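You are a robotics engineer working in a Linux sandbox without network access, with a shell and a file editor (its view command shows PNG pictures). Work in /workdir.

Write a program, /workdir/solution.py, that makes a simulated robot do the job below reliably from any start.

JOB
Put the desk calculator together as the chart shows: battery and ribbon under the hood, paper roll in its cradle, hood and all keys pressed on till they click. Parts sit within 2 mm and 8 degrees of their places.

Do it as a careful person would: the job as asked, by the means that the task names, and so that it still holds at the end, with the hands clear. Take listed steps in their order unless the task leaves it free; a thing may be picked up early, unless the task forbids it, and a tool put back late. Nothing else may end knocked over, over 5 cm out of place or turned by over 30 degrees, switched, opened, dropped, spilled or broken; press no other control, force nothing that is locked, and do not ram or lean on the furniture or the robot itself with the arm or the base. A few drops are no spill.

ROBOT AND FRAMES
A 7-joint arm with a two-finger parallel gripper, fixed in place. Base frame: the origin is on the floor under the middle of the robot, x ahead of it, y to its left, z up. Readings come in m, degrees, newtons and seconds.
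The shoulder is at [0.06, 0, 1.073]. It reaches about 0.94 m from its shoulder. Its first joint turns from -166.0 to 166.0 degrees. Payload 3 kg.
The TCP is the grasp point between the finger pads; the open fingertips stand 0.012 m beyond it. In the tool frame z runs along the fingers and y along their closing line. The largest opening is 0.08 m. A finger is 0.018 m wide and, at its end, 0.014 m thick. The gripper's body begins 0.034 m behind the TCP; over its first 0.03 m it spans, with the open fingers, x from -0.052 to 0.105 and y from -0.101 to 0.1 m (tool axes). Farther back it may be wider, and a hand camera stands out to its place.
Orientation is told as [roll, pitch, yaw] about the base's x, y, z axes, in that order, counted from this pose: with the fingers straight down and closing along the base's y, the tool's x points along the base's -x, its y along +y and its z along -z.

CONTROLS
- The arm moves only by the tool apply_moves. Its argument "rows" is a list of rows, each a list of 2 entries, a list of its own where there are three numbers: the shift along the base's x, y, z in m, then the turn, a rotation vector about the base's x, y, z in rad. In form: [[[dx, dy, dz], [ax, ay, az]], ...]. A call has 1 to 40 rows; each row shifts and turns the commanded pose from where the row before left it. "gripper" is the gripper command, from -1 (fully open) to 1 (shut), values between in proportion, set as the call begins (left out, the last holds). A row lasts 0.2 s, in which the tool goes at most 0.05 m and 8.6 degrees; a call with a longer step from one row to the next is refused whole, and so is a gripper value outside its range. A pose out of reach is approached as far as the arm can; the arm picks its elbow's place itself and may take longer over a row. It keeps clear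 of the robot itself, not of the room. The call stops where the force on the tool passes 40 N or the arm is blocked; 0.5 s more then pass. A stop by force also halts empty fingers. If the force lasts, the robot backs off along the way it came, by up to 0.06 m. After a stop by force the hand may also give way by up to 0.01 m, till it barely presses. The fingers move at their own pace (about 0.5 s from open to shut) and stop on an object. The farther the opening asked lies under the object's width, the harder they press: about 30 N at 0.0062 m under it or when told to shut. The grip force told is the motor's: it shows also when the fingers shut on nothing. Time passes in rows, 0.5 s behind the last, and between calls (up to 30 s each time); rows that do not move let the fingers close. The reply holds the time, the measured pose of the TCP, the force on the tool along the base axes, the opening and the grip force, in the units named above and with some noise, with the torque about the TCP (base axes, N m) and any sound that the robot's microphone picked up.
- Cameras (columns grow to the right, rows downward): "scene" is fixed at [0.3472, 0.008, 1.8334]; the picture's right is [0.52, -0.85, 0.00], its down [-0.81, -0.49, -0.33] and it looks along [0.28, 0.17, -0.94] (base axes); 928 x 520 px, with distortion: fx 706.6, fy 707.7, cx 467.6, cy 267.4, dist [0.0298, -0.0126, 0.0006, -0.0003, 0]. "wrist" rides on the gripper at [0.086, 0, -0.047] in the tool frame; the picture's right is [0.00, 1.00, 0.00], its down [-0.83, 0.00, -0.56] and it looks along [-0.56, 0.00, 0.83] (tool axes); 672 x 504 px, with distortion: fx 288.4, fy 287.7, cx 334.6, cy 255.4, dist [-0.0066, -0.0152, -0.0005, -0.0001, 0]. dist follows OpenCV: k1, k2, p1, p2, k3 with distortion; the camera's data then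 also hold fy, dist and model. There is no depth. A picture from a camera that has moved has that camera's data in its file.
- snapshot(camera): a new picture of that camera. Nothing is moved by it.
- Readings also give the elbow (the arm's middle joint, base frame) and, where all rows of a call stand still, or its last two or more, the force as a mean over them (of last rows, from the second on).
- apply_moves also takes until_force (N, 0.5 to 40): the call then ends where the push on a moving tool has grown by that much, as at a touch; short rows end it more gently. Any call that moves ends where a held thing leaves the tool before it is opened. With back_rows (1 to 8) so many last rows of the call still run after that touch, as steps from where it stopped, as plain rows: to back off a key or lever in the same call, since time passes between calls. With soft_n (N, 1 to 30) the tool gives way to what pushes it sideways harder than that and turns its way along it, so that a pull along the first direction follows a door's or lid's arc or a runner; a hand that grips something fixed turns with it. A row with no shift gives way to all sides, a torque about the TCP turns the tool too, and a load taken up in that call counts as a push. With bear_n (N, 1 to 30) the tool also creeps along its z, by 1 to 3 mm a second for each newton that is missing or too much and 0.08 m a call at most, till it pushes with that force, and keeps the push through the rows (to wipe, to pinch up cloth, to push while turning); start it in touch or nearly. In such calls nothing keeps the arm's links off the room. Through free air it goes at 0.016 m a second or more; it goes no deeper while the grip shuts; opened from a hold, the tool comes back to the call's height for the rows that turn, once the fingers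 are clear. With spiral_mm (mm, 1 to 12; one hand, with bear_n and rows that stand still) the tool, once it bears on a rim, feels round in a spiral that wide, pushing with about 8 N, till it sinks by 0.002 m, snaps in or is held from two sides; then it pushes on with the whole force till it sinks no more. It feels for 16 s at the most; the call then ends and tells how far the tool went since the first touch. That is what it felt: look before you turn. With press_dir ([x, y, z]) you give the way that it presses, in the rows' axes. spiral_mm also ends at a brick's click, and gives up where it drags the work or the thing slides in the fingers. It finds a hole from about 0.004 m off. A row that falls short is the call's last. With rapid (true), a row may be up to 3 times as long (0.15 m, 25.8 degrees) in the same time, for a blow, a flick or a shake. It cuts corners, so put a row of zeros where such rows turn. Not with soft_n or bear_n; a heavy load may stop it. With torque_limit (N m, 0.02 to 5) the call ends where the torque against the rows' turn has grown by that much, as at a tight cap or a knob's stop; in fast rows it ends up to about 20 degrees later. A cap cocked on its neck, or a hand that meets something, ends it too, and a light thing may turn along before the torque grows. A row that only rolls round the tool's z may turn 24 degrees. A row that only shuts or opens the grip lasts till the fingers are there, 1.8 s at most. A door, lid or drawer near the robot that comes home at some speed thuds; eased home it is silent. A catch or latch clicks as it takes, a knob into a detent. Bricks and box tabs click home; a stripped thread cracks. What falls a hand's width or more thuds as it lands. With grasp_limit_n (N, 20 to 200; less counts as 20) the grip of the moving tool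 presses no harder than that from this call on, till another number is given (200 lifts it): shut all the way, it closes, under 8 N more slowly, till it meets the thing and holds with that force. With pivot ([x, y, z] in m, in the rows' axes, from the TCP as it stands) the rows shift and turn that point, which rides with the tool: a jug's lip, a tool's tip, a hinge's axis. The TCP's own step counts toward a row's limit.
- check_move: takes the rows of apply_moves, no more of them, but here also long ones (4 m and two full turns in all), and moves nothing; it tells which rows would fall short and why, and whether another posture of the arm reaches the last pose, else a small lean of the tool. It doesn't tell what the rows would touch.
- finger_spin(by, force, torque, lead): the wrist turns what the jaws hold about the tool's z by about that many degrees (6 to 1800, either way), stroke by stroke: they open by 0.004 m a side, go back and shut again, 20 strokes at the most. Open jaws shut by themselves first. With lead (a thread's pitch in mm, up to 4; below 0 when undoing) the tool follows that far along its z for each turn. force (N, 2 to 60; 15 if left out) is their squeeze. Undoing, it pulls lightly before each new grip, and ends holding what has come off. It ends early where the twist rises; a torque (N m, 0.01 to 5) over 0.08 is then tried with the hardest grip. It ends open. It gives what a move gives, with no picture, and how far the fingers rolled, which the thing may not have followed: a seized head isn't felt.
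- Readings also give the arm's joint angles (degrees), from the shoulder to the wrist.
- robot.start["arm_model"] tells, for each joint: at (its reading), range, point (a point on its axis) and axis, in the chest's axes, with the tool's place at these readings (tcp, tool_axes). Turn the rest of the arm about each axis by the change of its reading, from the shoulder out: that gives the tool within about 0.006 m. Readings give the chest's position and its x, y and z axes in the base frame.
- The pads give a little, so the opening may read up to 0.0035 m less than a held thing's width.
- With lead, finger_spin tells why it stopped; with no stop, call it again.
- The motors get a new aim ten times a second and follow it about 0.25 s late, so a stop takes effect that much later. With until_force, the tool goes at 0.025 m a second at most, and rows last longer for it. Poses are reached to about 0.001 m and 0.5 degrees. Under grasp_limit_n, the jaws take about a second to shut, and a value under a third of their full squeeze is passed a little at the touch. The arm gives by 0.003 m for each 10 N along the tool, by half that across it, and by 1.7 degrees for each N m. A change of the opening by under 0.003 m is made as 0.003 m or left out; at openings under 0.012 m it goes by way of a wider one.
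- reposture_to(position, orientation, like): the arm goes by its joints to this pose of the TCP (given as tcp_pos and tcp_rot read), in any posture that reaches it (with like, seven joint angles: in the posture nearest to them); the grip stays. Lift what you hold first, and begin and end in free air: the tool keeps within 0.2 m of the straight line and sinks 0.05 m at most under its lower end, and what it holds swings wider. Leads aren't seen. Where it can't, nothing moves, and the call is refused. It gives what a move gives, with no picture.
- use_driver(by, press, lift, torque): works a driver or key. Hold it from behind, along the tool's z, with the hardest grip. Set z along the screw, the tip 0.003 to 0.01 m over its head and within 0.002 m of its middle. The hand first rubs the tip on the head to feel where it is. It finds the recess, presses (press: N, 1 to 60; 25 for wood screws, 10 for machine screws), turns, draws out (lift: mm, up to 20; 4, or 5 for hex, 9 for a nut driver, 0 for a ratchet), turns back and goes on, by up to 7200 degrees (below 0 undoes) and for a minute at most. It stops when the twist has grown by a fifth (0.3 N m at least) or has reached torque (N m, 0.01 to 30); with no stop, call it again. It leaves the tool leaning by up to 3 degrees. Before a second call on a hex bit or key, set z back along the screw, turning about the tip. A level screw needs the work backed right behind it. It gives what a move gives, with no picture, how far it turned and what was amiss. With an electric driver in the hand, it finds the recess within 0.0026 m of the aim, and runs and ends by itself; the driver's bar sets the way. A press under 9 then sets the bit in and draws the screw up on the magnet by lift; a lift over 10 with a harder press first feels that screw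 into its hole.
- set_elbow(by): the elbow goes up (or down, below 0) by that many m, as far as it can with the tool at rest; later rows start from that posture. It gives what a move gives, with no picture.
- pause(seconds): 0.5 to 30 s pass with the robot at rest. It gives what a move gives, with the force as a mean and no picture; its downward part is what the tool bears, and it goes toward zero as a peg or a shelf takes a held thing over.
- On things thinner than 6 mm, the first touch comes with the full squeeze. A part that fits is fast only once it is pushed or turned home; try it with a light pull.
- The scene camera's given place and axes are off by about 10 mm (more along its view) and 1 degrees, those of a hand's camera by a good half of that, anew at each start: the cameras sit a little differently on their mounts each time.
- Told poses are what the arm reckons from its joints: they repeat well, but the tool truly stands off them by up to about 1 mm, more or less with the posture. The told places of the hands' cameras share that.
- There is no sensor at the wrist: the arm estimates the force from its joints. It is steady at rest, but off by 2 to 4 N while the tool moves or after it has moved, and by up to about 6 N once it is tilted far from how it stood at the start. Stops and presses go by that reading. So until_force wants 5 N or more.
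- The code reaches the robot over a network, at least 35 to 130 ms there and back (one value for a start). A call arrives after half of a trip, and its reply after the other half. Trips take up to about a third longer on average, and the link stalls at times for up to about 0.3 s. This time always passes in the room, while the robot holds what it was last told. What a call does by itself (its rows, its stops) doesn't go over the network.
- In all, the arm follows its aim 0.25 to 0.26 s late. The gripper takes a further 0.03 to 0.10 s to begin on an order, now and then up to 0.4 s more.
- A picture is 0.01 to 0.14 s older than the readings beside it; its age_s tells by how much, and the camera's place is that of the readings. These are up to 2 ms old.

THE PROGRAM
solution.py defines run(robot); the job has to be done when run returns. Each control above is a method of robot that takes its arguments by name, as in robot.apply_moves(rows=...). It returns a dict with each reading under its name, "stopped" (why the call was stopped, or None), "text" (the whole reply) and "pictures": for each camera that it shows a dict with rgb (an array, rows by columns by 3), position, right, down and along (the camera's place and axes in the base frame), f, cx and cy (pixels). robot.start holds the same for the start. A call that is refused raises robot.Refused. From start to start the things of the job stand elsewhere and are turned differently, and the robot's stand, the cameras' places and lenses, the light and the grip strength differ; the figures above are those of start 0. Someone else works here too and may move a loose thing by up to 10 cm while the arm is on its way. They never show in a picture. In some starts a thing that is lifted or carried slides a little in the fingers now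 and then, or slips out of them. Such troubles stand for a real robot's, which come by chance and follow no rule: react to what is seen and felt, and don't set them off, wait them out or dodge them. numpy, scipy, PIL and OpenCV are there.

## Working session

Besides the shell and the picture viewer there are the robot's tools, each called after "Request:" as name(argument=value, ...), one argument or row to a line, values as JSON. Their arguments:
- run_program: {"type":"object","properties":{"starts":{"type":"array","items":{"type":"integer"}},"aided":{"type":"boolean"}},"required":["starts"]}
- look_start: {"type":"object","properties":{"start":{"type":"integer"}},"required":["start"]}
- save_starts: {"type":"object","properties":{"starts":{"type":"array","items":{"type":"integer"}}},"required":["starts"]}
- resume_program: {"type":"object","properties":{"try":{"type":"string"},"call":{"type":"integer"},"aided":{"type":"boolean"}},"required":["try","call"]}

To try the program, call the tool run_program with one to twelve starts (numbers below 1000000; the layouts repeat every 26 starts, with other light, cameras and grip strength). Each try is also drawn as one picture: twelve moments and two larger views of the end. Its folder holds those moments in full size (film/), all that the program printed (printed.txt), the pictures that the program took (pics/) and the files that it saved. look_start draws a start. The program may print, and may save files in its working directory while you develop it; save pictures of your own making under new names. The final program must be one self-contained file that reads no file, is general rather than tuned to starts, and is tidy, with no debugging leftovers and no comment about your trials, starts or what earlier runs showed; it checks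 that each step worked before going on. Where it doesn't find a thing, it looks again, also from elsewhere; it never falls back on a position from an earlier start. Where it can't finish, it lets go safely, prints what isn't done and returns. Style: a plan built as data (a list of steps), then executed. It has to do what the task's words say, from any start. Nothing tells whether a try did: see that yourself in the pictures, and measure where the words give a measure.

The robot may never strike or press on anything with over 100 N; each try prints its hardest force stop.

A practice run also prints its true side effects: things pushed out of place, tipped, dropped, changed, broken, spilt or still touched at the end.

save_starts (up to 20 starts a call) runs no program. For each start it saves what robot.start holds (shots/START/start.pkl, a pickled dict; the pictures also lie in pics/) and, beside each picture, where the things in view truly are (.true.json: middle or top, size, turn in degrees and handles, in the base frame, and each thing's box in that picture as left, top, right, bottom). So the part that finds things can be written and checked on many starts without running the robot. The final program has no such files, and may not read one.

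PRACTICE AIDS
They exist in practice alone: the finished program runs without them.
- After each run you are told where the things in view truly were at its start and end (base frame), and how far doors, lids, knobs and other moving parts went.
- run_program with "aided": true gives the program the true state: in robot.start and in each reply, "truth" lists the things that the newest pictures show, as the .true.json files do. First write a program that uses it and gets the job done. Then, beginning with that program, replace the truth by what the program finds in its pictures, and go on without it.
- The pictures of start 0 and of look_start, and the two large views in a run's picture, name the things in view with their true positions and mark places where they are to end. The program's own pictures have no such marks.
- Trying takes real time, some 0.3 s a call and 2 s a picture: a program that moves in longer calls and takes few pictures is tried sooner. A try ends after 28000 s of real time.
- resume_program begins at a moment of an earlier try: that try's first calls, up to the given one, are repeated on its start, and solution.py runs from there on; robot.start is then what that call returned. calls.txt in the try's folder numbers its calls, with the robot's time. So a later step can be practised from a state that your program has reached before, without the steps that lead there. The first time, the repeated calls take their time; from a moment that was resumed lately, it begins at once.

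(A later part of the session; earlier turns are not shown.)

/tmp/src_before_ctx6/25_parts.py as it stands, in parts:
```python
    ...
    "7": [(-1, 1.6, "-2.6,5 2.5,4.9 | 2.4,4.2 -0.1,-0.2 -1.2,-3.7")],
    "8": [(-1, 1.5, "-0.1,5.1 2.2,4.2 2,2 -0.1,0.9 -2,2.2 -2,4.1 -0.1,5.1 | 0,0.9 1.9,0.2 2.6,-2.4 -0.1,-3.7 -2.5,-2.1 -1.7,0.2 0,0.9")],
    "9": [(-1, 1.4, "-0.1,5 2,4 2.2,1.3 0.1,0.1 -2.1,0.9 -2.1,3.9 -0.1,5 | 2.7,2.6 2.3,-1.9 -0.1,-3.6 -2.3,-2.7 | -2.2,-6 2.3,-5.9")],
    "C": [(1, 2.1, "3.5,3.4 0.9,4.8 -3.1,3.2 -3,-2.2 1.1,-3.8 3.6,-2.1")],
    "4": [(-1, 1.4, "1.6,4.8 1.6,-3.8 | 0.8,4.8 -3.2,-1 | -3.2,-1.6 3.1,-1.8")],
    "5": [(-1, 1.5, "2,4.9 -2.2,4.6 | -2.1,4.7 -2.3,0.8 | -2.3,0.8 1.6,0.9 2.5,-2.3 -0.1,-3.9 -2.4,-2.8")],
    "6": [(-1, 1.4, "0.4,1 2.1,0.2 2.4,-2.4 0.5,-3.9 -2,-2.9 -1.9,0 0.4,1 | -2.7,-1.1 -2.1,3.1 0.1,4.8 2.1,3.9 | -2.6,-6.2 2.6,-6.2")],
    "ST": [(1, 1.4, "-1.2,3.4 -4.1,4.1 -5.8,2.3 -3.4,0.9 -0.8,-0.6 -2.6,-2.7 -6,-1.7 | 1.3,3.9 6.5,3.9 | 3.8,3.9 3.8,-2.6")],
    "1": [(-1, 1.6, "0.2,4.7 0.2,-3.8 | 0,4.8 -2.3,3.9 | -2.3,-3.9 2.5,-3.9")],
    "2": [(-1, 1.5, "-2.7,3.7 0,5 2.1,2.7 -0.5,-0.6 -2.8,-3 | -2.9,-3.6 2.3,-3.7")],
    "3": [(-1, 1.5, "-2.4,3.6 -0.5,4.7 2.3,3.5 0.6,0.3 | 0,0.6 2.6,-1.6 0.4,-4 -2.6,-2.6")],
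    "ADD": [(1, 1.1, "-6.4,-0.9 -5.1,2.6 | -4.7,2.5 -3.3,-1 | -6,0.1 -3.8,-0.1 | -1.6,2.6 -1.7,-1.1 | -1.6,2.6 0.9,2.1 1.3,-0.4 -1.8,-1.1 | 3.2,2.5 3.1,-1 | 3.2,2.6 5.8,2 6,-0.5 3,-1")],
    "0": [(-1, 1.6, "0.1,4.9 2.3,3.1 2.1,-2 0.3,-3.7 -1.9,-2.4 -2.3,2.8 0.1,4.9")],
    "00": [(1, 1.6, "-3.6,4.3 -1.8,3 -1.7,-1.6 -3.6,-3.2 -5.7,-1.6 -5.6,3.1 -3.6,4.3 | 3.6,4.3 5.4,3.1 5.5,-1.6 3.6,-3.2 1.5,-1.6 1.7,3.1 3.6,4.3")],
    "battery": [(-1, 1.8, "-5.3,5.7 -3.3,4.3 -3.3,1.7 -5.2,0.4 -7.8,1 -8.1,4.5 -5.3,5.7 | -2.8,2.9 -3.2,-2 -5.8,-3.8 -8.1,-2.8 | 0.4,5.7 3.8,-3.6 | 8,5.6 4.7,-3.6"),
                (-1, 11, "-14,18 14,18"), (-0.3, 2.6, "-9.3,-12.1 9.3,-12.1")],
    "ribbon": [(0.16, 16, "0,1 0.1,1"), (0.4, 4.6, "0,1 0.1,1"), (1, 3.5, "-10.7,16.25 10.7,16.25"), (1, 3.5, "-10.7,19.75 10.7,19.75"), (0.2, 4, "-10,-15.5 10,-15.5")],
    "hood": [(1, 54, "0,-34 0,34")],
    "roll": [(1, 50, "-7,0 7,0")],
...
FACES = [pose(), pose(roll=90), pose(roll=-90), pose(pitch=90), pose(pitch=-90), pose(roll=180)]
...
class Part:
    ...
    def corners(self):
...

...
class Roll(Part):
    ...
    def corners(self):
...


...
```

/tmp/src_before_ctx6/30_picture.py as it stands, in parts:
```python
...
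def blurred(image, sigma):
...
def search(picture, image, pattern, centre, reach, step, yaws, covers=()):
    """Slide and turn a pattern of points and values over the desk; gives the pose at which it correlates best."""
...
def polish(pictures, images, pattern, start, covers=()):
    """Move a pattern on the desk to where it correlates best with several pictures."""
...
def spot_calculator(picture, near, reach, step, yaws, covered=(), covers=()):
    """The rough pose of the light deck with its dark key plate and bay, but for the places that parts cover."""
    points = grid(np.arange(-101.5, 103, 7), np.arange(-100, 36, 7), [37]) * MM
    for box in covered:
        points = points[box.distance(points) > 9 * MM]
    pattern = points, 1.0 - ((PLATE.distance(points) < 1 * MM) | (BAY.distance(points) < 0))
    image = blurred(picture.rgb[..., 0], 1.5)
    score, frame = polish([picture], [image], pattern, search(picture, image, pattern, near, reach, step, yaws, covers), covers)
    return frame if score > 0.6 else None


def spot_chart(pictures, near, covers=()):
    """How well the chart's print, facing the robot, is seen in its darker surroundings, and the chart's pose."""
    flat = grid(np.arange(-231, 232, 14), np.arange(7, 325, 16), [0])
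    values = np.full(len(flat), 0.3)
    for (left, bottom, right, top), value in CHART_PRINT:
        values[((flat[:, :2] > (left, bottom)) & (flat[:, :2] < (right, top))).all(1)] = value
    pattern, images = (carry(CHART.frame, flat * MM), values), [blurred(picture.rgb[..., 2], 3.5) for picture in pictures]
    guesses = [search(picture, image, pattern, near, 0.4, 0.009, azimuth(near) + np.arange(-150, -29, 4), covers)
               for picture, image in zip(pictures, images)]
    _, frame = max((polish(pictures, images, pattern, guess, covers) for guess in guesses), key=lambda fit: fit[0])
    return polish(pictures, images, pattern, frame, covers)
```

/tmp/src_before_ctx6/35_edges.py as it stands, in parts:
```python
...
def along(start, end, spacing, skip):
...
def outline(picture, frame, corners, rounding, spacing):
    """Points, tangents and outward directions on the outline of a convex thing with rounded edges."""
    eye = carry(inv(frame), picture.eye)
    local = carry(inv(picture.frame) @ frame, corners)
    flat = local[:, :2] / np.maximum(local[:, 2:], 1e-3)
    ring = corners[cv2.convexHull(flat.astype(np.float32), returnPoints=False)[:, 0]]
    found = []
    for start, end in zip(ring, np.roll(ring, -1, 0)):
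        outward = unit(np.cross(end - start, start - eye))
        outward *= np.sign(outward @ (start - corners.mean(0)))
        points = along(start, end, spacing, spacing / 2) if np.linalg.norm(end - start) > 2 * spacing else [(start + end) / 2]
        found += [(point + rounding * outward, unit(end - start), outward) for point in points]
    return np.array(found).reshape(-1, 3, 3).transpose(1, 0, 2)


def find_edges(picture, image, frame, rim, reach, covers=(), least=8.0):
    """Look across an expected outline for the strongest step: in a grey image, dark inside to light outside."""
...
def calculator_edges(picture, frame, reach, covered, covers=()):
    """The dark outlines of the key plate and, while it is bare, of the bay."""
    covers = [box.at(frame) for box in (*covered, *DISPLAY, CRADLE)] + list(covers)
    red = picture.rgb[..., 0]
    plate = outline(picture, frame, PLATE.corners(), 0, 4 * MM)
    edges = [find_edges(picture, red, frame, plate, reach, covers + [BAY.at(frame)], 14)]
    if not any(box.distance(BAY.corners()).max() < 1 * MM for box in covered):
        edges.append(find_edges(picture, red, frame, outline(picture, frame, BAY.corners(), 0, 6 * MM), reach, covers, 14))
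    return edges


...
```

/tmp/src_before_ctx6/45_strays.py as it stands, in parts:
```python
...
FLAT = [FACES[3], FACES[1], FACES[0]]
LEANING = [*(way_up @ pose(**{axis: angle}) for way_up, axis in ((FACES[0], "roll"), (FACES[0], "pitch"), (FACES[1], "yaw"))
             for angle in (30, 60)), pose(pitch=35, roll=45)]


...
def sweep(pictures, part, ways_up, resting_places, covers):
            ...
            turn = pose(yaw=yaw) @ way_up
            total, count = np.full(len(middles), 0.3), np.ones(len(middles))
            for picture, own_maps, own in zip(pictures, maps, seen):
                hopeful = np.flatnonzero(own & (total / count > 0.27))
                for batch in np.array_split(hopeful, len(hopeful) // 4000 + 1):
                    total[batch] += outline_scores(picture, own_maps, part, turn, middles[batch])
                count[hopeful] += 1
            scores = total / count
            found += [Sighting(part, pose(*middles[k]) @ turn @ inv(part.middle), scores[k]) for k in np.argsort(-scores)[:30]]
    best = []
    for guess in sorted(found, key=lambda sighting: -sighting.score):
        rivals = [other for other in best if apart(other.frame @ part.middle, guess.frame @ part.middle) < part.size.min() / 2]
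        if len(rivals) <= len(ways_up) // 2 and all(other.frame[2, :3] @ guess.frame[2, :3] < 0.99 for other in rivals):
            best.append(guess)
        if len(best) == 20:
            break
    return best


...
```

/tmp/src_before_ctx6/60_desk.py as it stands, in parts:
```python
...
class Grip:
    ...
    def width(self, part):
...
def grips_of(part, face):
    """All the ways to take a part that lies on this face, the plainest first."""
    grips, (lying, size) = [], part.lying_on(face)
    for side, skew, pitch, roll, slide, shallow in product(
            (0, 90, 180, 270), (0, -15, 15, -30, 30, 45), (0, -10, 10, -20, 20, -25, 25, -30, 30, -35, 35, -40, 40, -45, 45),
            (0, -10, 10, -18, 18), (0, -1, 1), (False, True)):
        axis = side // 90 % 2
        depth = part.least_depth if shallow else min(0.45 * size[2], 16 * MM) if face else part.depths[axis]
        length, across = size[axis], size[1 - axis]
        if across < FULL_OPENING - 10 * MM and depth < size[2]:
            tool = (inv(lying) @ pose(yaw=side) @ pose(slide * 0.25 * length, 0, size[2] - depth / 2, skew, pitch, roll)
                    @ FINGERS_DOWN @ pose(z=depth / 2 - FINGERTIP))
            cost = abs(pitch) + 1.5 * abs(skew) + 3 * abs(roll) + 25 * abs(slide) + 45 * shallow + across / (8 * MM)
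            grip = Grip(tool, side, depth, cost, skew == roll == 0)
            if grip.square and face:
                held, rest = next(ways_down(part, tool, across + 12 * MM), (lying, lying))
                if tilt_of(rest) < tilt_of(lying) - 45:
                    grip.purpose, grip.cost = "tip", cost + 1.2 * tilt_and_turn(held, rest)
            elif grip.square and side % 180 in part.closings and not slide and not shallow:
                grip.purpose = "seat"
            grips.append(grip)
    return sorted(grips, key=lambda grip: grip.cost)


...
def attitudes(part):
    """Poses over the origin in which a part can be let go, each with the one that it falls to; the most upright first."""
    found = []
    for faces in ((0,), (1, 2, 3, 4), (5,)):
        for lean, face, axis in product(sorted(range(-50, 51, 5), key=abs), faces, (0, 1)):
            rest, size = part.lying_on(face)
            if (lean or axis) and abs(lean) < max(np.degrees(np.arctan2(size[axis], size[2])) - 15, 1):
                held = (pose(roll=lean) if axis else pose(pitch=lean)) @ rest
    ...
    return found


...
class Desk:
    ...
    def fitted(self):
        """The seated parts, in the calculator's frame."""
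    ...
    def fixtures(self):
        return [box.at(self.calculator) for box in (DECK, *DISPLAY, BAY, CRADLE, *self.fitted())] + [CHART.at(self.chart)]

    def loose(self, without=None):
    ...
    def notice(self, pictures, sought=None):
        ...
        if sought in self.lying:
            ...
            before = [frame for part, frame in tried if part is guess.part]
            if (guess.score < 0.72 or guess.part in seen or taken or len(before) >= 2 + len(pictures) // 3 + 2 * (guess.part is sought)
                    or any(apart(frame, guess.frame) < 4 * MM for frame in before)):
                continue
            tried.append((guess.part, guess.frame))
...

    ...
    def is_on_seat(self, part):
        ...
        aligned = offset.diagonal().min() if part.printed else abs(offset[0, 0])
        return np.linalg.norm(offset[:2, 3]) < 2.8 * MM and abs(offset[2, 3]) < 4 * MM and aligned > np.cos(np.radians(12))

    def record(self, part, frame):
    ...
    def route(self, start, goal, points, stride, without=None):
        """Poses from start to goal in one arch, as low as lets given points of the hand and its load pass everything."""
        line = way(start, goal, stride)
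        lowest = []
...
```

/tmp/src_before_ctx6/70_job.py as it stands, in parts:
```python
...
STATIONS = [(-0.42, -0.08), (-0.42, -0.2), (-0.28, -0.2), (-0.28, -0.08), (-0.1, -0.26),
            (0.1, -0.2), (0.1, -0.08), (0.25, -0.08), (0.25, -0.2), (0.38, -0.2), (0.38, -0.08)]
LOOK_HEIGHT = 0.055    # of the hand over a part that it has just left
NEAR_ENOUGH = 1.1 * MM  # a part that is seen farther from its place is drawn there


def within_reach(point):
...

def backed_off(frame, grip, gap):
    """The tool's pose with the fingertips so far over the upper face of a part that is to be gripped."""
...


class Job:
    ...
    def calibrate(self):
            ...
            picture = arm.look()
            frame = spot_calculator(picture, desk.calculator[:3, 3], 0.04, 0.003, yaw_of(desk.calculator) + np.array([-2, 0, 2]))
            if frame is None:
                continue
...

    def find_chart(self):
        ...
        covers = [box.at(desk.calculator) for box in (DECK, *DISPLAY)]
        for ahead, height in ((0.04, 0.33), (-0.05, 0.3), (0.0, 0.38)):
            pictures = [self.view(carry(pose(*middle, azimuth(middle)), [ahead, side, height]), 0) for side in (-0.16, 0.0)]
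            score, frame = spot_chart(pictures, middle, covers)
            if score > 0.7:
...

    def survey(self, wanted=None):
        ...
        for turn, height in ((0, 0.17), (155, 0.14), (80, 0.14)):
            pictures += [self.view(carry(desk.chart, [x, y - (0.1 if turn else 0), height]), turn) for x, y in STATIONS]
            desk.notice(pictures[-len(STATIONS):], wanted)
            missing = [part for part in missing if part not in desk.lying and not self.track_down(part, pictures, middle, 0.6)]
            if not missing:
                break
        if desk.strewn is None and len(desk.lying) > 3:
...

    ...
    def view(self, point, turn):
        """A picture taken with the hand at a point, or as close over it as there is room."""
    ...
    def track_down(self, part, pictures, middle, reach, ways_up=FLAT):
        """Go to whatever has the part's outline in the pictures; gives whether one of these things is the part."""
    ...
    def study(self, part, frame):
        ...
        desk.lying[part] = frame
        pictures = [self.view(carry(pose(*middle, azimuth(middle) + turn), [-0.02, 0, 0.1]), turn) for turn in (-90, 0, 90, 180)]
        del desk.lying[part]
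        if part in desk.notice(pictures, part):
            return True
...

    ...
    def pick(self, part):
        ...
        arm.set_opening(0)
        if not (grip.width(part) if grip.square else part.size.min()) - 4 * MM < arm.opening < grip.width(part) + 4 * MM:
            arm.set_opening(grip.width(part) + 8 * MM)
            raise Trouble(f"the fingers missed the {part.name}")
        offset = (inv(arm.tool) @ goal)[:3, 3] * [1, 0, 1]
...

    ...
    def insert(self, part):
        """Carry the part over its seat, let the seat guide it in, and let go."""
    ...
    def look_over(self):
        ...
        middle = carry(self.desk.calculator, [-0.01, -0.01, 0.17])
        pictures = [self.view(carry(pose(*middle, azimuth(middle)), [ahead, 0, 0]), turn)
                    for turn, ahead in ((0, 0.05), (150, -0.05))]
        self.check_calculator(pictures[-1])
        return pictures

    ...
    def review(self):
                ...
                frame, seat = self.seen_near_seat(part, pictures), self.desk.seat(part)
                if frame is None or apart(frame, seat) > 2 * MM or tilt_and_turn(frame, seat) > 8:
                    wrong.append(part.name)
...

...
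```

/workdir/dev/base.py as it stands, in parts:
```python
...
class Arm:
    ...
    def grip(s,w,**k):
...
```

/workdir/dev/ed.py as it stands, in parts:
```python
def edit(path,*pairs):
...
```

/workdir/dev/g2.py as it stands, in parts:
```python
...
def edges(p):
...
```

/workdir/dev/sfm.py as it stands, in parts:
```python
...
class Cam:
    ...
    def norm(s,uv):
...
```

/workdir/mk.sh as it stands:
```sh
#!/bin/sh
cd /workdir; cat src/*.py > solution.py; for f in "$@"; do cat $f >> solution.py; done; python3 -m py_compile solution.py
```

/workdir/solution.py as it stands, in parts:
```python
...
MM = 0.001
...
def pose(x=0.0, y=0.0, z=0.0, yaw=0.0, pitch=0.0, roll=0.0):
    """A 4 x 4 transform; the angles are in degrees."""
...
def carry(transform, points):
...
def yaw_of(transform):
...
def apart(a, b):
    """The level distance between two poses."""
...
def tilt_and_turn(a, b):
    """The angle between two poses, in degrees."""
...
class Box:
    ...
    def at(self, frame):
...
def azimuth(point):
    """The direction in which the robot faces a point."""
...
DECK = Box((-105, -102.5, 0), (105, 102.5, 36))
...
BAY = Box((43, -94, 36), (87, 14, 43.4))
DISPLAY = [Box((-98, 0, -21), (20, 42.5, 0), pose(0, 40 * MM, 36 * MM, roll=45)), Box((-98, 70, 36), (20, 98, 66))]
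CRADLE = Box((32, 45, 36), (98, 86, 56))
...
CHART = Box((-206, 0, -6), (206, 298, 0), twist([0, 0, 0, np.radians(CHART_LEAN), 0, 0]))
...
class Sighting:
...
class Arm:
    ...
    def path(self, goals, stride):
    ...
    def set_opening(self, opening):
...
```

```bash
cd /workdir; cat > /tmp/e1.py <<'EOF'
import sys; sys.path.insert(0,'dev')
from ed import edit
edit('src/25_parts.py',
('''    "8": [(-1, 1.5, "-0.1,5.1 2.2,4.2 2,2 -0.1,0.9 -2,2.2 -2,4.1 -0.1,5.1 | 0,0.9 1.9,0.2 2.6,-2.4 -0.1,-3.7 -2.5,-2.1 -1.7,0.2 0,0.9")],
''','''    "8": [(-1, 1.5, "-0.1,5.1 2.2,4.2 2,2 -0.1,0.9 -2,2.2 -2,4.1 -0.1,5.1 | "
                    "0,0.9 1.9,0.2 2.6,-2.4 -0.1,-3.7 -2.5,-2.1 -1.7,0.2 0,0.9")],
'''),
('''    "9": [(-1, 1.4, "-0.1,5 2,4 2.2,1.3 0.1,0.1 -2.1,0.9 -2.1,3.9 -0.1,5 | 2.7,2.6 2.3,-1.9 -0.1,-3.6 -2.3,-2.7 | -2.2,-6 2.3,-5.9")],
''','''    "9": [(-1, 1.4, "-0.1,5 2,4 2.2,1.3 0.1,0.1 -2.1,0.9 -2.1,3.9 -0.1,5 | "
                    "2.7,2.6 2.3,-1.9 -0.1,-3.6 -2.3,-2.7 | -2.2,-6 2.3,-5.9")],
'''),
('''    "6": [(-1, 1.4, "0.4,1 2.1,0.2 2.4,-2.4 0.5,-3.9 -2,-2.9 -1.9,0 0.4,1 | -2.7,-1.1 -2.1,3.1 0.1,4.8 2.1,3.9 | -2.6,-6.2 2.6,-6.2")],
''','''    "6": [(-1, 1.4, "0.4,1 2.1,0.2 2.4,-2.4 0.5,-3.9 -2,-2.9 -1.9,0 0.4,1 | "
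                    "-2.7,-1.1 -2.1,3.1 0.1,4.8 2.1,3.9 | -2.6,-6.2 2.6,-6.2")],
'''),
('''    "ST": [(1, 1.4, "-1.2,3.4 -4.1,4.1 -5.8,2.3 -3.4,0.9 -0.8,-0.6 -2.6,-2.7 -6,-1.7 | 1.3,3.9 6.5,3.9 | 3.8,3.9 3.8,-2.6")],
''','''    "ST": [(1, 1.4, "-1.2,3.4 -4.1,4.1 -5.8,2.3 -3.4,0.9 -0.8,-0.6 -2.6,-2.7 -6,-1.7 | "
                    "1.3,3.9 6.5,3.9 | 3.8,3.9 3.8,-2.6")],
'''),
('''    "ADD": [(1, 1.1, "-6.4,-0.9 -5.1,2.6 | -4.7,2.5 -3.3,-1 | -6,0.1 -3.8,-0.1 | -1.6,2.6 -1.7,-1.1 | -1.6,2.6 0.9,2.1 1.3,-0.4 -1.8,-1.1 | 3.2,2.5 3.1,-1 | 3.2,2.6 5.8,2 6,-0.5 3,-1")],
''','''    "ADD": [(1, 1.1, "-6.4,-0.9 -5.1,2.6 | -4.7,2.5 -3.3,-1 | -6,0.1 -3.8,-0.1 | "
                     "-1.6,2.6 -1.7,-1.1 | -1.6,2.6 0.9,2.1 1.3,-0.4 -1.8,-1.1 | "
                     "3.2,2.5 3.1,-1 | 3.2,2.6 5.8,2 6,-0.5 3,-1")],
'''),
('''    "00": [(1, 1.6, "-3.6,4.3 -1.8,3 -1.7,-1.6 -3.6,-3.2 -5.7,-1.6 -5.6,3.1 -3.6,4.3 | 3.6,4.3 5.4,3.1 5.5,-1.6 3.6,-3.2 1.5,-1.6 1.7,3.1 3.6,4.3")],
''','''    "00": [(1, 1.6, "-3.6,4.3 -1.8,3 -1.7,-1.6 -3.6,-3.2 -5.7,-1.6 -5.6,3.1 -3.6,4.3 | "
                    "3.6,4.3 5.4,3.1 5.5,-1.6 3.6,-3.2 1.5,-1.6 1.7,3.1 3.6,4.3")],
'''),
('''    "battery": [(-1, 1.8, "-5.3,5.7 -3.3,4.3 -3.3,1.7 -5.2,0.4 -7.8,1 -8.1,4.5 -5.3,5.7 | -2.8,2.9 -3.2,-2 -5.8,-3.8 -8.1,-2.8 | 0.4,5.7 3.8,-3.6 | 8,5.6 4.7,-3.6"),
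''','''    "battery": [(-1, 1.8, "-5.3,5.7 -3.3,4.3 -3.3,1.7 -5.2,0.4 -7.8,1 -8.1,4.5 -5.3,5.7 | "
                          "-2.8,2.9 -3.2,-2 -5.8,-3.8 -8.1,-2.8 | 0.4,5.7 3.8,-3.6 | 8,5.6 4.7,-3.6"),
'''),
('''    "ribbon": [(0.16, 16, "0,1 0.1,1"), (0.4, 4.6, "0,1 0.1,1"), (1, 3.5, "-10.7,16.25 10.7,16.25"), (1, 3.5, "-10.7,19.75 10.7,19.75"), (0.2, 4, "-10,-15.5 10,-15.5")],
''','''    "ribbon": [(0.16, 16, "0,1 0.1,1"), (0.4, 4.6, "0,1 0.1,1"), (0.2, 4, "-10,-15.5 10,-15.5"),
               (1, 3.5, "-10.7,16.25 10.7,16.25"), (1, 3.5, "-10.7,19.75 10.7,19.75")],
'''))
edit('src/30_picture.py',
('''    score, frame = polish([picture], [image], pattern, search(picture, image, pattern, near, reach, step, yaws, covers), covers)
''','''    guess = search(picture, image, pattern, near, reach, step, yaws, covers)
    score, frame = polish([picture], [image], pattern, guess, covers)
'''),
('''    pattern, images = (carry(CHART.frame, flat * MM), values), [blurred(picture.rgb[..., 2], 3.5) for picture in pictures]
''','''    pattern = carry(CHART.frame, flat * MM), values
    images = [blurred(picture.rgb[..., 2], 3.5) for picture in pictures]
'''))
edit('src/35_edges.py',
('''        points = along(start, end, spacing, spacing / 2) if np.linalg.norm(end - start) > 2 * spacing else [(start + end) / 2]
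''','''        is_long = np.linalg.norm(end - start) > 2 * spacing
        points = along(start, end, spacing, spacing / 2) if is_long else [(start + end) / 2]
'''),
('''        edges.append(find_edges(picture, red, frame, outline(picture, frame, BAY.corners(), 0, 6 * MM), reach, covers, 14))
''','''        bay = outline(picture, frame, BAY.corners(), 0, 6 * MM)
        edges.append(find_edges(picture, red, frame, bay, reach, covers, 14))
'''))
edit('src/45_strays.py',
('''LEANING = [*(way_up @ pose(**{axis: angle}) for way_up, axis in ((FACES[0], "roll"), (FACES[0], "pitch"), (FACES[1], "yaw"))
             for angle in (30, 60)), pose(pitch=35, roll=45)]
''','''LEANING = [pose(roll=30), pose(roll=60), pose(pitch=30), pose(pitch=60),
           FACES[1] @ pose(yaw=30), FACES[1] @ pose(yaw=60), pose(pitch=35, roll=45)]
'''),
('''            found += [Sighting(part, pose(*middles[k]) @ turn @ inv(part.middle), scores[k]) for k in np.argsort(-scores)[:30]]
''','''            found += [Sighting(part, pose(*middles[k]) @ turn @ inv(part.middle), scores[k])
                      for k in np.argsort(-scores)[:30]]
'''),
('''        rivals = [other for other in best if apart(other.frame @ part.middle, guess.frame @ part.middle) < part.size.min() / 2]
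''','''        rivals = [other for other in best
                  if apart(other.frame @ part.middle, guess.frame @ part.middle) < part.size.min() / 2]
'''))
edit('src/60_desk.py',
('''    for side, skew, pitch, roll, slide, shallow in product(
            (0, 90, 180, 270), (0, -15, 15, -30, 30, 45), (0, -10, 10, -20, 20, -25, 25, -30, 30, -35, 35, -40, 40, -45, 45),
            (0, -10, 10, -18, 18), (0, -1, 1), (False, True)):
''','''    sides, skews, rolls = (0, 90, 180, 270), (0, -15, 15, -30, 30, 45), (0, -10, 10, -18, 18)
    pitches = (0, -10, 10, -20, 20, -25, 25, -30, 30, -35, 35, -40, 40, -45, 45)
    for side, skew, pitch, roll, slide, shallow in product(sides, skews, pitches, rolls, (0, -1, 1), (False, True)):
'''),
('''    """Poses over the origin in which a part can be let go, each with the one that it falls to; the most upright first."""
''','''    """Poses over the origin in which a part can be let go, each with the one that it falls to; upright ones first."""
'''),
('''        return [box.at(self.calculator) for box in (DECK, *DISPLAY, BAY, CRADLE, *self.fitted())] + [CHART.at(self.chart)]
''','''        own = (DECK, *DISPLAY, BAY, CRADLE, *self.fitted())
        return [box.at(self.calculator) for box in own] + [CHART.at(self.chart)]
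'''),
('''            if (guess.score < 0.72 or guess.part in seen or taken or len(before) >= 2 + len(pictures) // 3 + 2 * (guess.part is sought)
                    or any(apart(frame, guess.frame) < 4 * MM for frame in before)):
''','''            allowed = 2 + len(pictures) // 3 + 2 * (guess.part is sought)
            if (guess.score < 0.72 or guess.part in seen or taken or len(before) >= allowed
                    or any(apart(frame, guess.frame) < 4 * MM for frame in before)):
'''),
('''        return np.linalg.norm(offset[:2, 3]) < 2.8 * MM and abs(offset[2, 3]) < 4 * MM and aligned > np.cos(np.radians(12))
''','''        near = np.linalg.norm(offset[:2, 3]) < 2.8 * MM and abs(offset[2, 3]) < 4 * MM
        return near and aligned > np.cos(np.radians(12))
'''),
('''        """Poses from start to goal in one arch, as low as lets given points of the hand and its load pass everything."""
''','''        """Poses from start to goal in one arch, as low as lets the points of the hand and its load pass everything."""
'''))
edit('src/70_job.py',
('''            frame = spot_calculator(picture, desk.calculator[:3, 3], 0.04, 0.003, yaw_of(desk.calculator) + np.array([-2, 0, 2]))
''','''            yaws = yaw_of(desk.calculator) + np.array([-2, 0, 2])
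            frame = spot_calculator(picture, desk.calculator[:3, 3], 0.04, 0.003, yaws)
'''),
('''        for ahead, height in ((0.04, 0.33), (-0.05, 0.3), (0.0, 0.38)):
            pictures = [self.view(carry(pose(*middle, azimuth(middle)), [ahead, side, height]), 0) for side in (-0.16, 0.0)]
''','''        for ahead, height in ((0.04, 0.33), (-0.05, 0.3), (0.0, 0.38)):
            pictures = [self.view(seen_from_robot(middle, ahead, side, height), 0) for side in (-0.16, 0.0)]
'''),
('''            pictures += [self.view(carry(desk.chart, [x, y - (0.1 if turn else 0), height]), turn) for x, y in STATIONS]
''','''            nearer = 0.1 if turn else 0
            pictures += [self.view(carry(desk.chart, [x, y - nearer, height]), turn) for x, y in STATIONS]
'''),
('''            missing = [part for part in missing if part not in desk.lying and not self.track_down(part, pictures, middle, 0.6)]
''','''            missing = [part for part in missing
                       if part not in desk.lying and not self.track_down(part, pictures, middle, 0.6)]
'''),
('''        pictures = [self.view(carry(pose(*middle, azimuth(middle) + turn), [-0.02, 0, 0.1]), turn) for turn in (-90, 0, 90, 180)]
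''','''        pictures = [self.view(carry(pose(*middle, azimuth(middle) + turn), [-0.02, 0, 0.1]), turn)
                    for turn in (-90, 0, 90, 180)]
'''),
('''        if not (grip.width(part) if grip.square else part.size.min()) - 4 * MM < arm.opening < grip.width(part) + 4 * MM:
            arm.set_opening(grip.width(part) + 8 * MM)
''','''        width = grip.width(part)
        if not (width if grip.square else part.size.min()) - 4 * MM < arm.opening < width + 4 * MM:
            arm.set_opening(width + 8 * MM)
'''),
('''        pictures = [self.view(carry(pose(*middle, azimuth(middle)), [ahead, 0, 0]), turn)
                    for turn, ahead in ((0, 0.05), (150, -0.05))]
''','''        pictures = [self.view(seen_from_robot(middle, ahead, 0, 0), turn) for turn, ahead in ((0, 0.05), (150, -0.05))]
'''),
('''def backed_off(frame, grip, gap):''','''def seen_from_robot(point, ahead, left, up):
    """The place so far from a point, for the robot facing that point."""
    return carry(pose(*point, azimuth(point)), [ahead, left, up])


def backed_off(frame, grip, gap):'''),
('''NEAR_ENOUGH = 1.1 * MM  # a part that is seen farther from its place is drawn there
''','''NEAR_ENOUGH = 1.1 * MM  # a part that is seen farther from its place is drawn there
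FAR_OFF = 3.5 * MM      # the job's 2 mm, and the error of a view of the whole calculator
'''),
('''LOOK_HEIGHT = 0.055    #''','''LOOK_HEIGHT = 0.055     #'''),
('''apart(frame, seat) > 2 * MM or tilt_and_turn(frame, seat) > 8:''','''apart(frame, seat) > FAR_OFF or tilt_and_turn(frame, seat) > 8:'''),
)
EOF
python3 /tmp/e1.py; sed -i 's/seen_from_robot/beside/g' src/70_job.py; grep -n "beside" src/70_job.py; ./mk.sh; awk 'length>120{print FILENAME": "FNR": "length}' solution.py; python3 -m pyflakes solution.py 2>&1 | head; wc solution.py
```

```text
22:def beside(point, ahead, left, up):
93:            pictures = [self.view(beside(middle, ahead, side, height), 0) for side in (-0.16, 0.0)]
286:            raise Trouble(f"the fingers met something beside the {part.name}")
416:        pictures = [self.view(beside(middle, ahead, 0, 0), turn) for turn, ahead in ((0, 0.05), (150, -0.05))]
python3.13: No module named pyflakes
 1831 10963 90176 solution.py
```

```bash
cd /workdir; ./mk.sh dev/hooks.py dev/exp6.py
```

```text
(no output)
```

Request:
run_program(
  starts=[63,64,65,66,67,68],
  aided=true,
)

```text
start 63: the program ran to its end; ended at 2577 s after 947 calls; force stops 0; side effects: none; picture: runs/030_start63/film.png
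truly, at the start (base frame, m): desk calculator middle [0.31, 0.56, 0.813], turned 0.0 degrees; block battery middle [0.556, 0.476, 0.789], turned -172.0 degrees; ribbon cassette middle [0.57, 0.658, 0.789], turned 2.0 degrees; calculator paper roll middle [-0.048, 0.58, 0.802], turned 123.0 degrees; seven keycap middle [0.142, 0.504, 0.787], turned 46.0 degrees; eight keycap middle [0.61, 0.59, 0.787], turned 1.0 degrees; nine keycap middle [0.112, 0.566, 0.787], turned 142.0 degrees; clear keycap middle [0.165, 0.668, 0.787], turned 123.0 degrees; four keycap middle [0.607, 0.528, 0.787], turned 10.0 degrees; five keycap middle [0.068, 0.515, 0.787], turned 37.0 degrees; six keycap middle [0.461, 0.658, 0.787], turned -17.0 degrees; subtotal keycap middle [0.537, 0.541, 0.787], turned 169.0 degrees; one keycap middle [0.475, 0.595, 0.787], turned 105.0 degrees; two keycap middle [0.493, 0.445, 0.787], turned 27.0 degrees; three keycap middle [0.166, 0.454, 0.787], turned 85.0 degrees; add keycap middle [0.052, 0.597, 0.787], turned -52.0 degrees
truly, at the end (base frame, m): desk calculator middle [0.31, 0.559, 0.813], turned 0.0 degrees; block battery middle [0.376, 0.494, 0.825], turned 0.0 degrees; ribbon cassette middle [0.376, 0.546, 0.825], turned 0.0 degrees; calculator paper roll middle [0.376, 0.625, 0.842], turned 0.0 degrees; seven keycap middle [0.23, 0.561, 0.828], turned 0.0 degrees; eight keycap middle [0.258, 0.561, 0.828], turned 1.0 degrees; nine keycap middle [0.286, 0.562, 0.828], turned 0.0 degrees; clear keycap middle [0.314, 0.562, 0.828], turned 0.0 degrees; four keycap middle [0.274, 0.529, 0.825], turned 0.0 degrees; five keycap middle [0.245, 0.532, 0.825], turned -2.0 degrees; six keycap middle [0.162, 0.535, 0.787], turned 0.0 degrees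; subtotal keycap middle [0.314, 0.534, 0.828], turned 1.0 degrees; one keycap middle [0.231, 0.505, 0.828], turned 0.0 degrees; two keycap middle [0.259, 0.505, 0.828], turned 0.0 degrees; three keycap middle [0.287, 0.506, 0.828], turned 1.0 degrees; add keycap middle [0.315, 0.492, 0.828], turned 1.0 degrees
fit the 7: test drop
fit the 8: test drop
fit the 4: test drop
fit the 4: the fingers met something beside the 4
fit the 4: the fingers met something beside the 4
fit the 4: the fingers met something beside the 4
fit the 4: the fingers met something beside the 4
fit the 6: test drop
fit the 6: the 6 does not go in
fit the 6: the 6 is not on its seat
fit the 6: the 6 does not go in
fit the 6: the 6 does not go in
fit the 5: test drop
fit the 5: the 5 is not on its seat
fit the 5: the hand cannot get at the 5
fit the 5: the hand cannot get at the 5
fit the 5: the hand cannot get at the 5
fit the 4: the hand cannot get at the 4
fit the 4: the hand cannot get at the 4
fit the 4: the hand cannot get at the 4
fit the 4: the hand cannot get at the 4
y", line 1922, in run
    try: _run(robot)
         ~~~~^^^^^^^
  File "solution.py", line 1826, in run
    if carry_out(step, job):
       ~~~~~~~~~^^^^^^^^^^^
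  File "solution.py", line 1817, in carry_out
    if isinstance(attempt("get clear", job.recover) or trouble, Missing):
                  ~~~~~~~^^^^^^^^^^^^^^^^^^^^^^^^^^
  File "solution.py", line 1805, in attempt
    action(*arguments)
    ~~~~~~^^^^^^^^^^^^
  File "solution.py", line 1876, in g
    if time.time()-T0>CAP: raise RuntimeError('time cap')
                           ^^^^^^^^^^^^^^^^^^^^^^^^^^^^^^
RuntimeError: time cap

seated 15 real 3603

start 64: the program ran to its end; ended at 1691 s after 775 calls; force stops 0; side effects: none; picture: runs/030_start64/film.png
truly, at the start (base frame, m): desk calculator middle [0.474, 0.46, 0.813], turned -45.0 degrees; block battery middle [0.663, 0.285, 0.789], turned -149.0 degrees; ribbon cassette middle [0.762, 0.214, 0.789], turned 103.0 degrees; calculator paper roll middle [0.218, 0.636, 0.802], turned 157.0 degrees; seven keycap middle [0.29, 0.485, 0.787], turned -98.0 degrees; eight keycap middle [0.535, 0.316, 0.787], turned 33.0 degrees; nine keycap middle [0.352, 0.713, 0.787], turned -130.0 degrees; clear keycap middle [0.237, 0.527, 0.787], turned -83.0 degrees; four keycap middle [0.762, 0.131, 0.787], turned 91.0 degrees; five keycap middle [0.41, 0.598, 0.787], turned 27.0 degrees; six keycap middle [0.593, 0.316, 0.787], turned 147.0 degrees; subtotal keycap middle [0.633, 0.416, 0.787], turned -178.0 degrees; one keycap middle [0.37, 0.561, 0.787], turned -50.0 degrees; two keycap middle [0.771, 0.287, 0.787], turned -37.0 degrees; three keycap middle [0.27, 0.755, 0.787], turned -163.0 degrees; add keycap middle [0.287, 0.564, 0.787], turned -159.0 degrees
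truly, at the end (base frame, m): desk calculator middle [0.473, 0.458, 0.813], turned -44.0 degrees; block battery middle [0.475, 0.366, 0.825], turned -44.0 degrees; ribbon cassette middle [0.512, 0.403, 0.825], turned -44.0 degrees; calculator paper roll middle [0.567, 0.46, 0.842], turned -44.0 degrees; seven keycap middle [0.418, 0.516, 0.828], turned -44.0 degrees; eight keycap middle [0.438, 0.497, 0.828], turned -46.0 degrees; nine keycap middle [0.458, 0.477, 0.828], turned -44.0 degrees; clear keycap middle [0.478, 0.458, 0.828], turned -44.0 degrees; four keycap middle [0.399, 0.496, 0.828], turned -44.0 degrees; five keycap middle [0.419, 0.477, 0.828], turned -44.0 degrees; six keycap middle [0.439, 0.457, 0.828], turned -44.0 degrees; subtotal keycap middle [0.459, 0.438, 0.828], turned -44.0 degrees; one keycap middle [0.379, 0.476, 0.828], turned -45.0 degrees; two keycap middle [0.399, 0.457, 0.828], turned -44.0 degrees; three keycap middle [0.419, 0.437, 0.828], turned -45.0 degrees; add keycap middle [0.43, 0.408, 0.828], turned -44.0 degrees
fit the 1: test drop
fit the 0: test drop
fit the 9: test drop
fit the 6: test drop
fit the 3: test drop
fit the 5: test drop
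The calculator is put together.
seated 18 real 1843

start 65: the program ran to its end; ended at 1372 s after 713 calls; force stops 1, the hardest at 40 N; side effects: none; picture: runs/030_start65/film.png
truly, at the start (base frame, m): desk calculator middle [0.544, 0.247, 0.813], turned -45.0 degrees; block battery middle [0.713, -0.069, 0.789], turned -171.0 degrees; ribbon cassette middle [0.808, 0.044, 0.789], turned 153.0 degrees; calculator paper roll middle [0.334, 0.491, 0.802], turned -174.0 degrees; seven keycap middle [0.369, 0.57, 0.787], turned -106.0 degrees; eight keycap middle [0.793, -0.1, 0.787], turned -31.0 degrees; nine keycap middle [0.433, 0.35, 0.787], turned -54.0 degrees; clear keycap middle [0.48, 0.459, 0.787], turned -110.0 degrees; four keycap middle [0.774, -0.008, 0.787], turned 15.0 degrees; five keycap middle [0.421, 0.431, 0.787], turned 6.0 degrees; six keycap middle [0.711, 0.085, 0.787], turned -173.0 degrees; subtotal keycap middle [0.609, 0.045, 0.787], turned 51.0 degrees; one keycap middle [0.41, 0.314, 0.787], turned -127.0 degrees; two keycap middle [0.649, 0.096, 0.787], turned -158.0 degrees; three keycap middle [0.364, 0.333, 0.787], turned 31.0 degrees; add keycap middle [0.283, 0.415, 0.787], turned 133.0 degrees
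truly, at the end (base frame, m): desk calculator middle [0.517, 0.204, 0.813], turned -52.0 degrees; block battery middle [0.507, 0.112, 0.825], turned -52.0 degrees; ribbon cassette middle [0.548, 0.144, 0.825], turned -51.0 degrees; calculator paper roll middle [0.61, 0.193, 0.842], turned 128.0 degrees; seven keycap middle [0.47, 0.269, 0.828], turned -52.0 degrees; eight keycap middle [0.488, 0.247, 0.828], turned -52.0 degrees; nine keycap middle [0.505, 0.225, 0.828], turned -52.0 degrees; clear keycap middle [0.522, 0.203, 0.828], turned -51.0 degrees; four keycap middle [0.448, 0.251, 0.828], turned -51.0 degrees; five keycap middle [0.466, 0.229, 0.828], turned -52.0 degrees; six keycap middle [0.483, 0.207, 0.828], turned -52.0 degrees; subtotal keycap middle [0.5, 0.185, 0.828], turned -54.0 degrees; one keycap middle [0.426, 0.234, 0.828], turned -52.0 degrees; two keycap middle [0.444, 0.212, 0.828], turned -51.0 degrees; three keycap middle [0.461, 0.19, 0.828], turned -52.0 degrees; add keycap middle [0.467, 0.159, 0.828], turned -52.0 degrees
measure how the hand's camera sits: the views of the calculator do not agree
fit the hood: a move was stopped: stopped in row 7: the held thing left the tool; the commanded pose is now the measured one
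fit the roll: a move was stopped: stopped in row 6: the held thing left the tool; the commanded pose is now the measured one
fit the 00: a move was stopped: stopped in row 16: the held thing left the tool; the commanded pose is now the measured one
fit the ST: test drop
fit the 7: test drop
fit the 8: test drop
fit the 4: test drop
fit the 5: test drop
The calculator is put together.
seated 18 real 1441

start 66: the program ran to its end; ended at 1183 s after 580 calls; force stops 0; side effects: none; picture: runs/030_start66/film.png
truly, at the start (base frame, m): desk calculator middle [0.403, 0.46, 0.813], turned -45.0 degrees; block battery middle [0.585, 0.191, 0.789], turned 41.0 degrees; ribbon cassette middle [0.607, 0.244, 0.789], turned 26.0 degrees; calculator paper roll middle [0.286, 0.553, 0.802], turned 53.0 degrees; seven keycap middle [0.218, 0.537, 0.787], turned 107.0 degrees; eight keycap middle [0.578, 0.123, 0.787], turned -153.0 degrees; nine keycap middle [0.196, 0.735, 0.787], turned -106.0 degrees; clear keycap middle [0.142, 0.574, 0.787], turned 72.0 degrees; four keycap middle [0.525, 0.211, 0.787], turned -46.0 degrees; five keycap middle [0.295, 0.639, 0.787], turned -87.0 degrees; six keycap middle [0.691, 0.096, 0.787], turned -101.0 degrees; subtotal keycap middle [0.525, 0.378, 0.787], turned 159.0 degrees; one keycap middle [0.346, 0.654, 0.787], turned -68.0 degrees; two keycap middle [0.489, 0.323, 0.787], turned 56.0 degrees; three keycap middle [0.233, 0.711, 0.787], turned -29.0 degrees; add keycap middle [0.199, 0.662, 0.787], turned -1.0 degrees
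truly, at the end (base frame, m): desk calculator middle [0.403, 0.459, 0.813], turned -45.0 degrees; block battery middle [0.404, 0.366, 0.825], turned -44.0 degrees; ribbon cassette middle [0.441, 0.403, 0.825], turned -45.0 degrees; calculator paper roll middle [0.496, 0.46, 0.842], turned -45.0 degrees; seven keycap middle [0.348, 0.518, 0.828], turned -45.0 degrees; eight keycap middle [0.368, 0.498, 0.828], turned -45.0 degrees; nine keycap middle [0.388, 0.478, 0.828], turned -45.0 degrees; clear keycap middle [0.408, 0.459, 0.828], turned -45.0 degrees; four keycap middle [0.329, 0.498, 0.828], turned -45.0 degrees; five keycap middle [0.349, 0.478, 0.828], turned -45.0 degrees; six keycap middle [0.368, 0.458, 0.828], turned -44.0 degrees; subtotal keycap middle [0.388, 0.439, 0.828], turned -45.0 degrees; one keycap middle [0.309, 0.478, 0.828], turned -44.0 degrees; two keycap middle [0.329, 0.458, 0.828], turned -45.0 degrees; three keycap middle [0.349, 0.439, 0.828], turned -46.0 degrees; add keycap middle [0.359, 0.409, 0.828], turned -45.0 degrees
fit the 7: test drop
fit the 4: test drop
fit the 3: test drop
The calculator is put together.
seated 18 real 1318

start 67: the program ran to its end; ended at 1572 s after 760 calls; force stops 0; side effects: none; picture: runs/030_start67/film.png
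truly, at the start (base frame, m): desk calculator middle [0.615, 0.247, 0.813], turned -45.0 degrees; block battery middle [0.711, 0.051, 0.789], turned 39.0 degrees; ribbon cassette middle [0.804, 0.172, 0.789], turned -142.0 degrees; calculator paper roll middle [0.393, 0.52, 0.802], turned -56.0 degrees; seven keycap middle [0.314, 0.454, 0.787], turned -9.0 degrees; eight keycap middle [0.817, 0.033, 0.787], turned 164.0 degrees; nine keycap middle [0.492, 0.451, 0.787], turned -176.0 degrees; clear keycap middle [0.461, 0.308, 0.787], turned 108.0 degrees; four keycap middle [0.84, 0.075, 0.787], turned 72.0 degrees; five keycap middle [0.333, 0.388, 0.787], turned 129.0 degrees; six keycap middle [0.756, -0.039, 0.787], turned -54.0 degrees; subtotal keycap middle [0.816, -0.099, 0.787], turned -75.0 degrees; one keycap middle [0.51, 0.386, 0.787], turned -141.0 degrees; two keycap middle [0.914, 0.071, 0.787], turned -73.0 degrees; three keycap middle [0.404, 0.295, 0.787], turned 85.0 degrees; add keycap middle [0.546, 0.466, 0.787], turned -109.0 degrees
truly, at the end (base frame, m): desk calculator middle [0.586, 0.238, 0.813], turned -44.0 degrees; block battery middle [0.589, 0.146, 0.825], turned -43.0 degrees; ribbon cassette middle [0.626, 0.183, 0.825], turned -44.0 degrees; calculator paper roll middle [0.68, 0.24, 0.842], turned 136.0 degrees; seven keycap middle [0.531, 0.296, 0.828], turned -43.0 degrees; eight keycap middle [0.551, 0.276, 0.828], turned -44.0 degrees; nine keycap middle [0.571, 0.257, 0.828], turned -44.0 degrees; clear keycap middle [0.591, 0.237, 0.828], turned -44.0 degrees; four keycap middle [0.511, 0.275, 0.828], turned -44.0 degrees; five keycap middle [0.532, 0.256, 0.828], turned -44.0 degrees; six keycap middle [0.552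, 0.237, 0.828], turned -44.0 degrees; subtotal keycap middle [0.572, 0.217, 0.828], turned -43.0 degrees; one keycap middle [0.492, 0.255, 0.828], turned -44.0 degrees; two keycap middle [0.512, 0.236, 0.828], turned -44.0 degrees; three keycap middle [0.532, 0.216, 0.828], turned -43.0 degrees; add keycap middle [0.543, 0.187, 0.828], turned -44.0 degrees
fit the 2: test drop
fit the 7: test drop
fit the 8: test drop
fit the 4: test drop
fit the 3: test drop
fit the 5: test drop
The calculator is put together.
seated 18 real 1625

start 68: the program ran to its end; ended at 1830 s after 834 calls; force stops 0; side effects: none; picture: runs/030_start68/film.png
truly, at the start (base frame, m): desk calculator middle [0.544, 0.318, 0.813], turned -45.0 degrees; block battery middle [0.734, 0.239, 0.789], turned 59.0 degrees; ribbon cassette middle [0.832, -0.047, 0.789], turned 141.0 degrees; calculator paper roll middle [0.325, 0.574, 0.802], turned -110.0 degrees; seven keycap middle [0.263, 0.446, 0.787], turned -41.0 degrees; eight keycap middle [0.594, 0.136, 0.787], turned -113.0 degrees; nine keycap middle [0.353, 0.641, 0.787], turned 95.0 degrees; clear keycap middle [0.394, 0.548, 0.787], turned 63.0 degrees; four keycap middle [0.769, 0.101, 0.787], turned 25.0 degrees; five keycap middle [0.467, 0.521, 0.787], turned 138.0 degrees; six keycap middle [0.643, 0.092, 0.787], turned 147.0 degrees; subtotal keycap middle [0.722, 0.096, 0.787], turned 139.0 degrees; one keycap middle [0.381, 0.476, 0.787], turned -52.0 degrees; two keycap middle [0.777, 0.156, 0.787], turned 25.0 degrees; three keycap middle [0.391, 0.416, 0.787], turned 22.0 degrees; add keycap middle [0.441, 0.454, 0.787], turned -155.0 degrees
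truly, at the end (base frame, m): desk calculator middle [0.545, 0.318, 0.813], turned -45.0 degrees; block battery middle [0.545, 0.225, 0.825], turned -45.0 degrees; ribbon cassette middle [0.582, 0.262, 0.825], turned -45.0 degrees; calculator paper roll middle [0.638, 0.318, 0.842], turned -45.0 degrees; seven keycap middle [0.49, 0.377, 0.828], turned -45.0 degrees; eight keycap middle [0.51, 0.357, 0.828], turned -45.0 degrees; nine keycap middle [0.53, 0.337, 0.828], turned -45.0 degrees; clear keycap middle [0.549, 0.318, 0.828], turned -44.0 degrees; four keycap middle [0.47, 0.357, 0.828], turned -45.0 degrees; five keycap middle [0.49, 0.337, 0.828], turned -45.0 degrees; six keycap middle [0.51, 0.318, 0.828], turned -45.0 degrees; subtotal keycap middle [0.53, 0.298, 0.828], turned -46.0 degrees; one keycap middle [0.451, 0.337, 0.828], turned -45.0 degrees; two keycap middle [0.47, 0.318, 0.828], turned -45.0 degrees; three keycap middle [0.49, 0.298, 0.828], turned -44.0 degrees; add keycap middle [0.5, 0.268, 0.828], turned -45.0 degrees
fit the ST: test drop
fit the 8: test drop
fit the 4: test drop
fit the 6: test drop
fit the 3: test drop
fit the 5: test drop
The calculator is put together.
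seated 18 real 2040
```

```bash
cd /workdir; grep -n "DROPPED\|TROUBLE" runs/030_start63/dev.txt | head -60
```

```text
585:   DROPPED 7
586:     TROUBLE install:7 test drop
724:   DROPPED 8
725:     TROUBLE install:8 test drop
870:   DROPPED 4
871:     TROUBLE install:4 test drop
921:     TROUBLE pick:4 the fingers met something beside the 4
922:     TROUBLE install:4 the fingers met something beside the 4
946:     TROUBLE pick:4 the fingers met something beside the 4
947:     TROUBLE install:4 the fingers met something beside the 4
971:     TROUBLE pick:4 the fingers met something beside the 4
972:     TROUBLE install:4 the fingers met something beside the 4
996:     TROUBLE pick:4 the fingers met something beside the 4
997:     TROUBLE install:4 the fingers met something beside the 4
1038:   DROPPED 6
1039:     TROUBLE install:6 test drop
1152:     TROUBLE insert:6 the 6 does not go in
1153:     TROUBLE install:6 the 6 does not go in
1234:     TROUBLE inspect:6 the 6 is not on its seat
1235:     TROUBLE install:6 the 6 is not on its seat
1359:     TROUBLE insert:6 the 6 does not go in
1360:     TROUBLE install:6 the 6 does not go in
1397:     TROUBLE insert:6 the 6 does not go in
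1398:     TROUBLE install:6 the 6 does not go in
1462:   DROPPED 5
1463:     TROUBLE install:5 test drop
1532:     TROUBLE inspect:5 the 5 is not on its seat
1533:     TROUBLE install:5 the 5 is not on its seat
1553:     TROUBLE plan_grip:5 the hand cannot get at the 5
1554:     TROUBLE approach:5 the hand cannot get at the 5
1555:     TROUBLE pick:5 the hand cannot get at the 5
1556:     TROUBLE install:5 the hand cannot get at the 5
1576:     TROUBLE plan_grip:5 the hand cannot get at the 5
1577:     TROUBLE approach:5 the hand cannot get at the 5
1578:     TROUBLE pick:5 the hand cannot get at the 5
1579:     TROUBLE install:5 the hand cannot get at the 5
1599:     TROUBLE plan_grip:5 the hand cannot get at the 5
1600:     TROUBLE approach:5 the hand cannot get at the 5
1601:     TROUBLE pick:5 the hand cannot get at the 5
1602:     TROUBLE install:5 the hand cannot get at the 5
1654:     TROUBLE plan_grip:4 the hand cannot get at the 4
1655:     TROUBLE approach:4 the hand cannot get at the 4
1656:     TROUBLE pick:4 the hand cannot get at the 4
1657:     TROUBLE install:4 the hand cannot get at the 4
1677:     TROUBLE plan_grip:4 the hand cannot get at the 4
1678:     TROUBLE approach:4 the hand cannot get at the 4
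1679:     TROUBLE pick:4 the hand cannot get at the 4
1680:     TROUBLE install:4 the hand cannot get at the 4
1700:     TROUBLE plan_grip:4 the hand cannot get at the 4
1701:     TROUBLE approach:4 the hand cannot get at the 4
1702:     TROUBLE pick:4 the hand cannot get at the 4
1703:     TROUBLE install:4 the hand cannot get at the 4
1723:     TROUBLE plan_grip:4 the hand cannot get at the 4
1724:     TROUBLE approach:4 the hand cannot get at the 4
1725:     TROUBLE pick:4 the hand cannot get at the 4
1726:     TROUBLE install:4 the hand cannot get at the 4
```

```bash
cd /workdir; cat dev/v4.py; grep -n "40 N\|passed\|force on" runs/030_start65/dev.txt | head
```

```text
# v4.py cols scale run:idx,idx ...
exec(open('dev/lib.py').read())
ims=[]
for a in sys.argv[3:]:
    run,idx=a.split(':'); D=load(run,True)
    for i in eval('['+idx+']'):
        im=D['log'][i]['data']['rgb'].copy(); cv2.putText(im,'%s %d %s'%(run[4:],i,D['log'][i]['tag'][-20:]),(5,20),0,0.7,(0,255,0),2); ims.append(im)
mont(ims,int(sys.argv[1]),'/tmp/a.png',float(sys.argv[2]))
110:   #79 t126 n8  uf [64.58 -66.41 65.97 | -0.1 0.0 90.2] e(-0.4 0.3 1.9) w0.0 F(-1 -1 -1) q(11 3 -24)  TOUCH  8: the force on the tool changed by
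171:   #110 t177 n8  uf [64.75 -12.84 66.57 | -0.1 0.0 90.3] e(-0.3 0.2 2.5) w0.0 F(-1 -1 -2) q(15 2 -21)  TOUCH  8: the force on the tool changed by
247:   #146 t234 n8  uf [282.08 -9.77 35.13 | 0.1 0.1 -36.7] e(-0.2 0.5 10.8) w51.0 F(-1 -1 -1) q(11 -13 78)  TOUCH  4: the force on the tool changed by
279:   #165 t262 n8  uf [64.87 -39.30 75.83 | -0.2 0.0 89.8] e(-0.1 0.7 3.1) w0.0 F(0 -1 0) q(6 9 -20)  TOUCH  7: the force on the tool changed by
370:   #210 t346 n8  uf [-80.67 -52.64 68.32 | 0.1 0.1 -0.3] e(0.3 0.4 3.2) w0.0 F(-1 -2 -1) q(36 -3 84)  TOUCH  8: the force on the tool changed by
407:   #230 t378 n8  uf [-52.66 -52.86 68.64 | -0.1 -0.1 -89.9] e(0.3 0.1 3.5) w0.0 F(-1 -0 -0) q(2 26 -183)  TOUCH  7: the force on the tool changed by
444:   #250 t412 n8  uf [-67.12 -81.13 68.94 | -0.0 0.1 89.9] e(-0.1 -0.1 3.8) w0.0 F(-0 0 -1) q(28 2 -7)  TOUCH  7: the force on the tool changed by
470:   #264 t438 n9  uf [2.25 -67.69 68.19 | 0.1 -0.0 90.3] e(-0.2 -0.1 5.1) w17.8 F(-2 -2 4) q(50 -27 -24)  TOUCH  8: the force on the tool changed by
482:   #271 t452 n8  uf [2.98 -66.70 68.62 | 0.2 -0.1 90.1] e(-0.0 0.3 3.5) w0.0 F(-1 -1 2) q(49 -26 -24)  TOUCH  8: the force on the tool changed by
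530:   #295 t492 n10  uf [-24.81 -81.55 66.72 | -0.1 -0.1 0.1] e(0.2 -0.0 4.1) w18.4 F(-1 -2 -1) q(81 -53 63)  TOUCH  9: the force on the tool changed by
```

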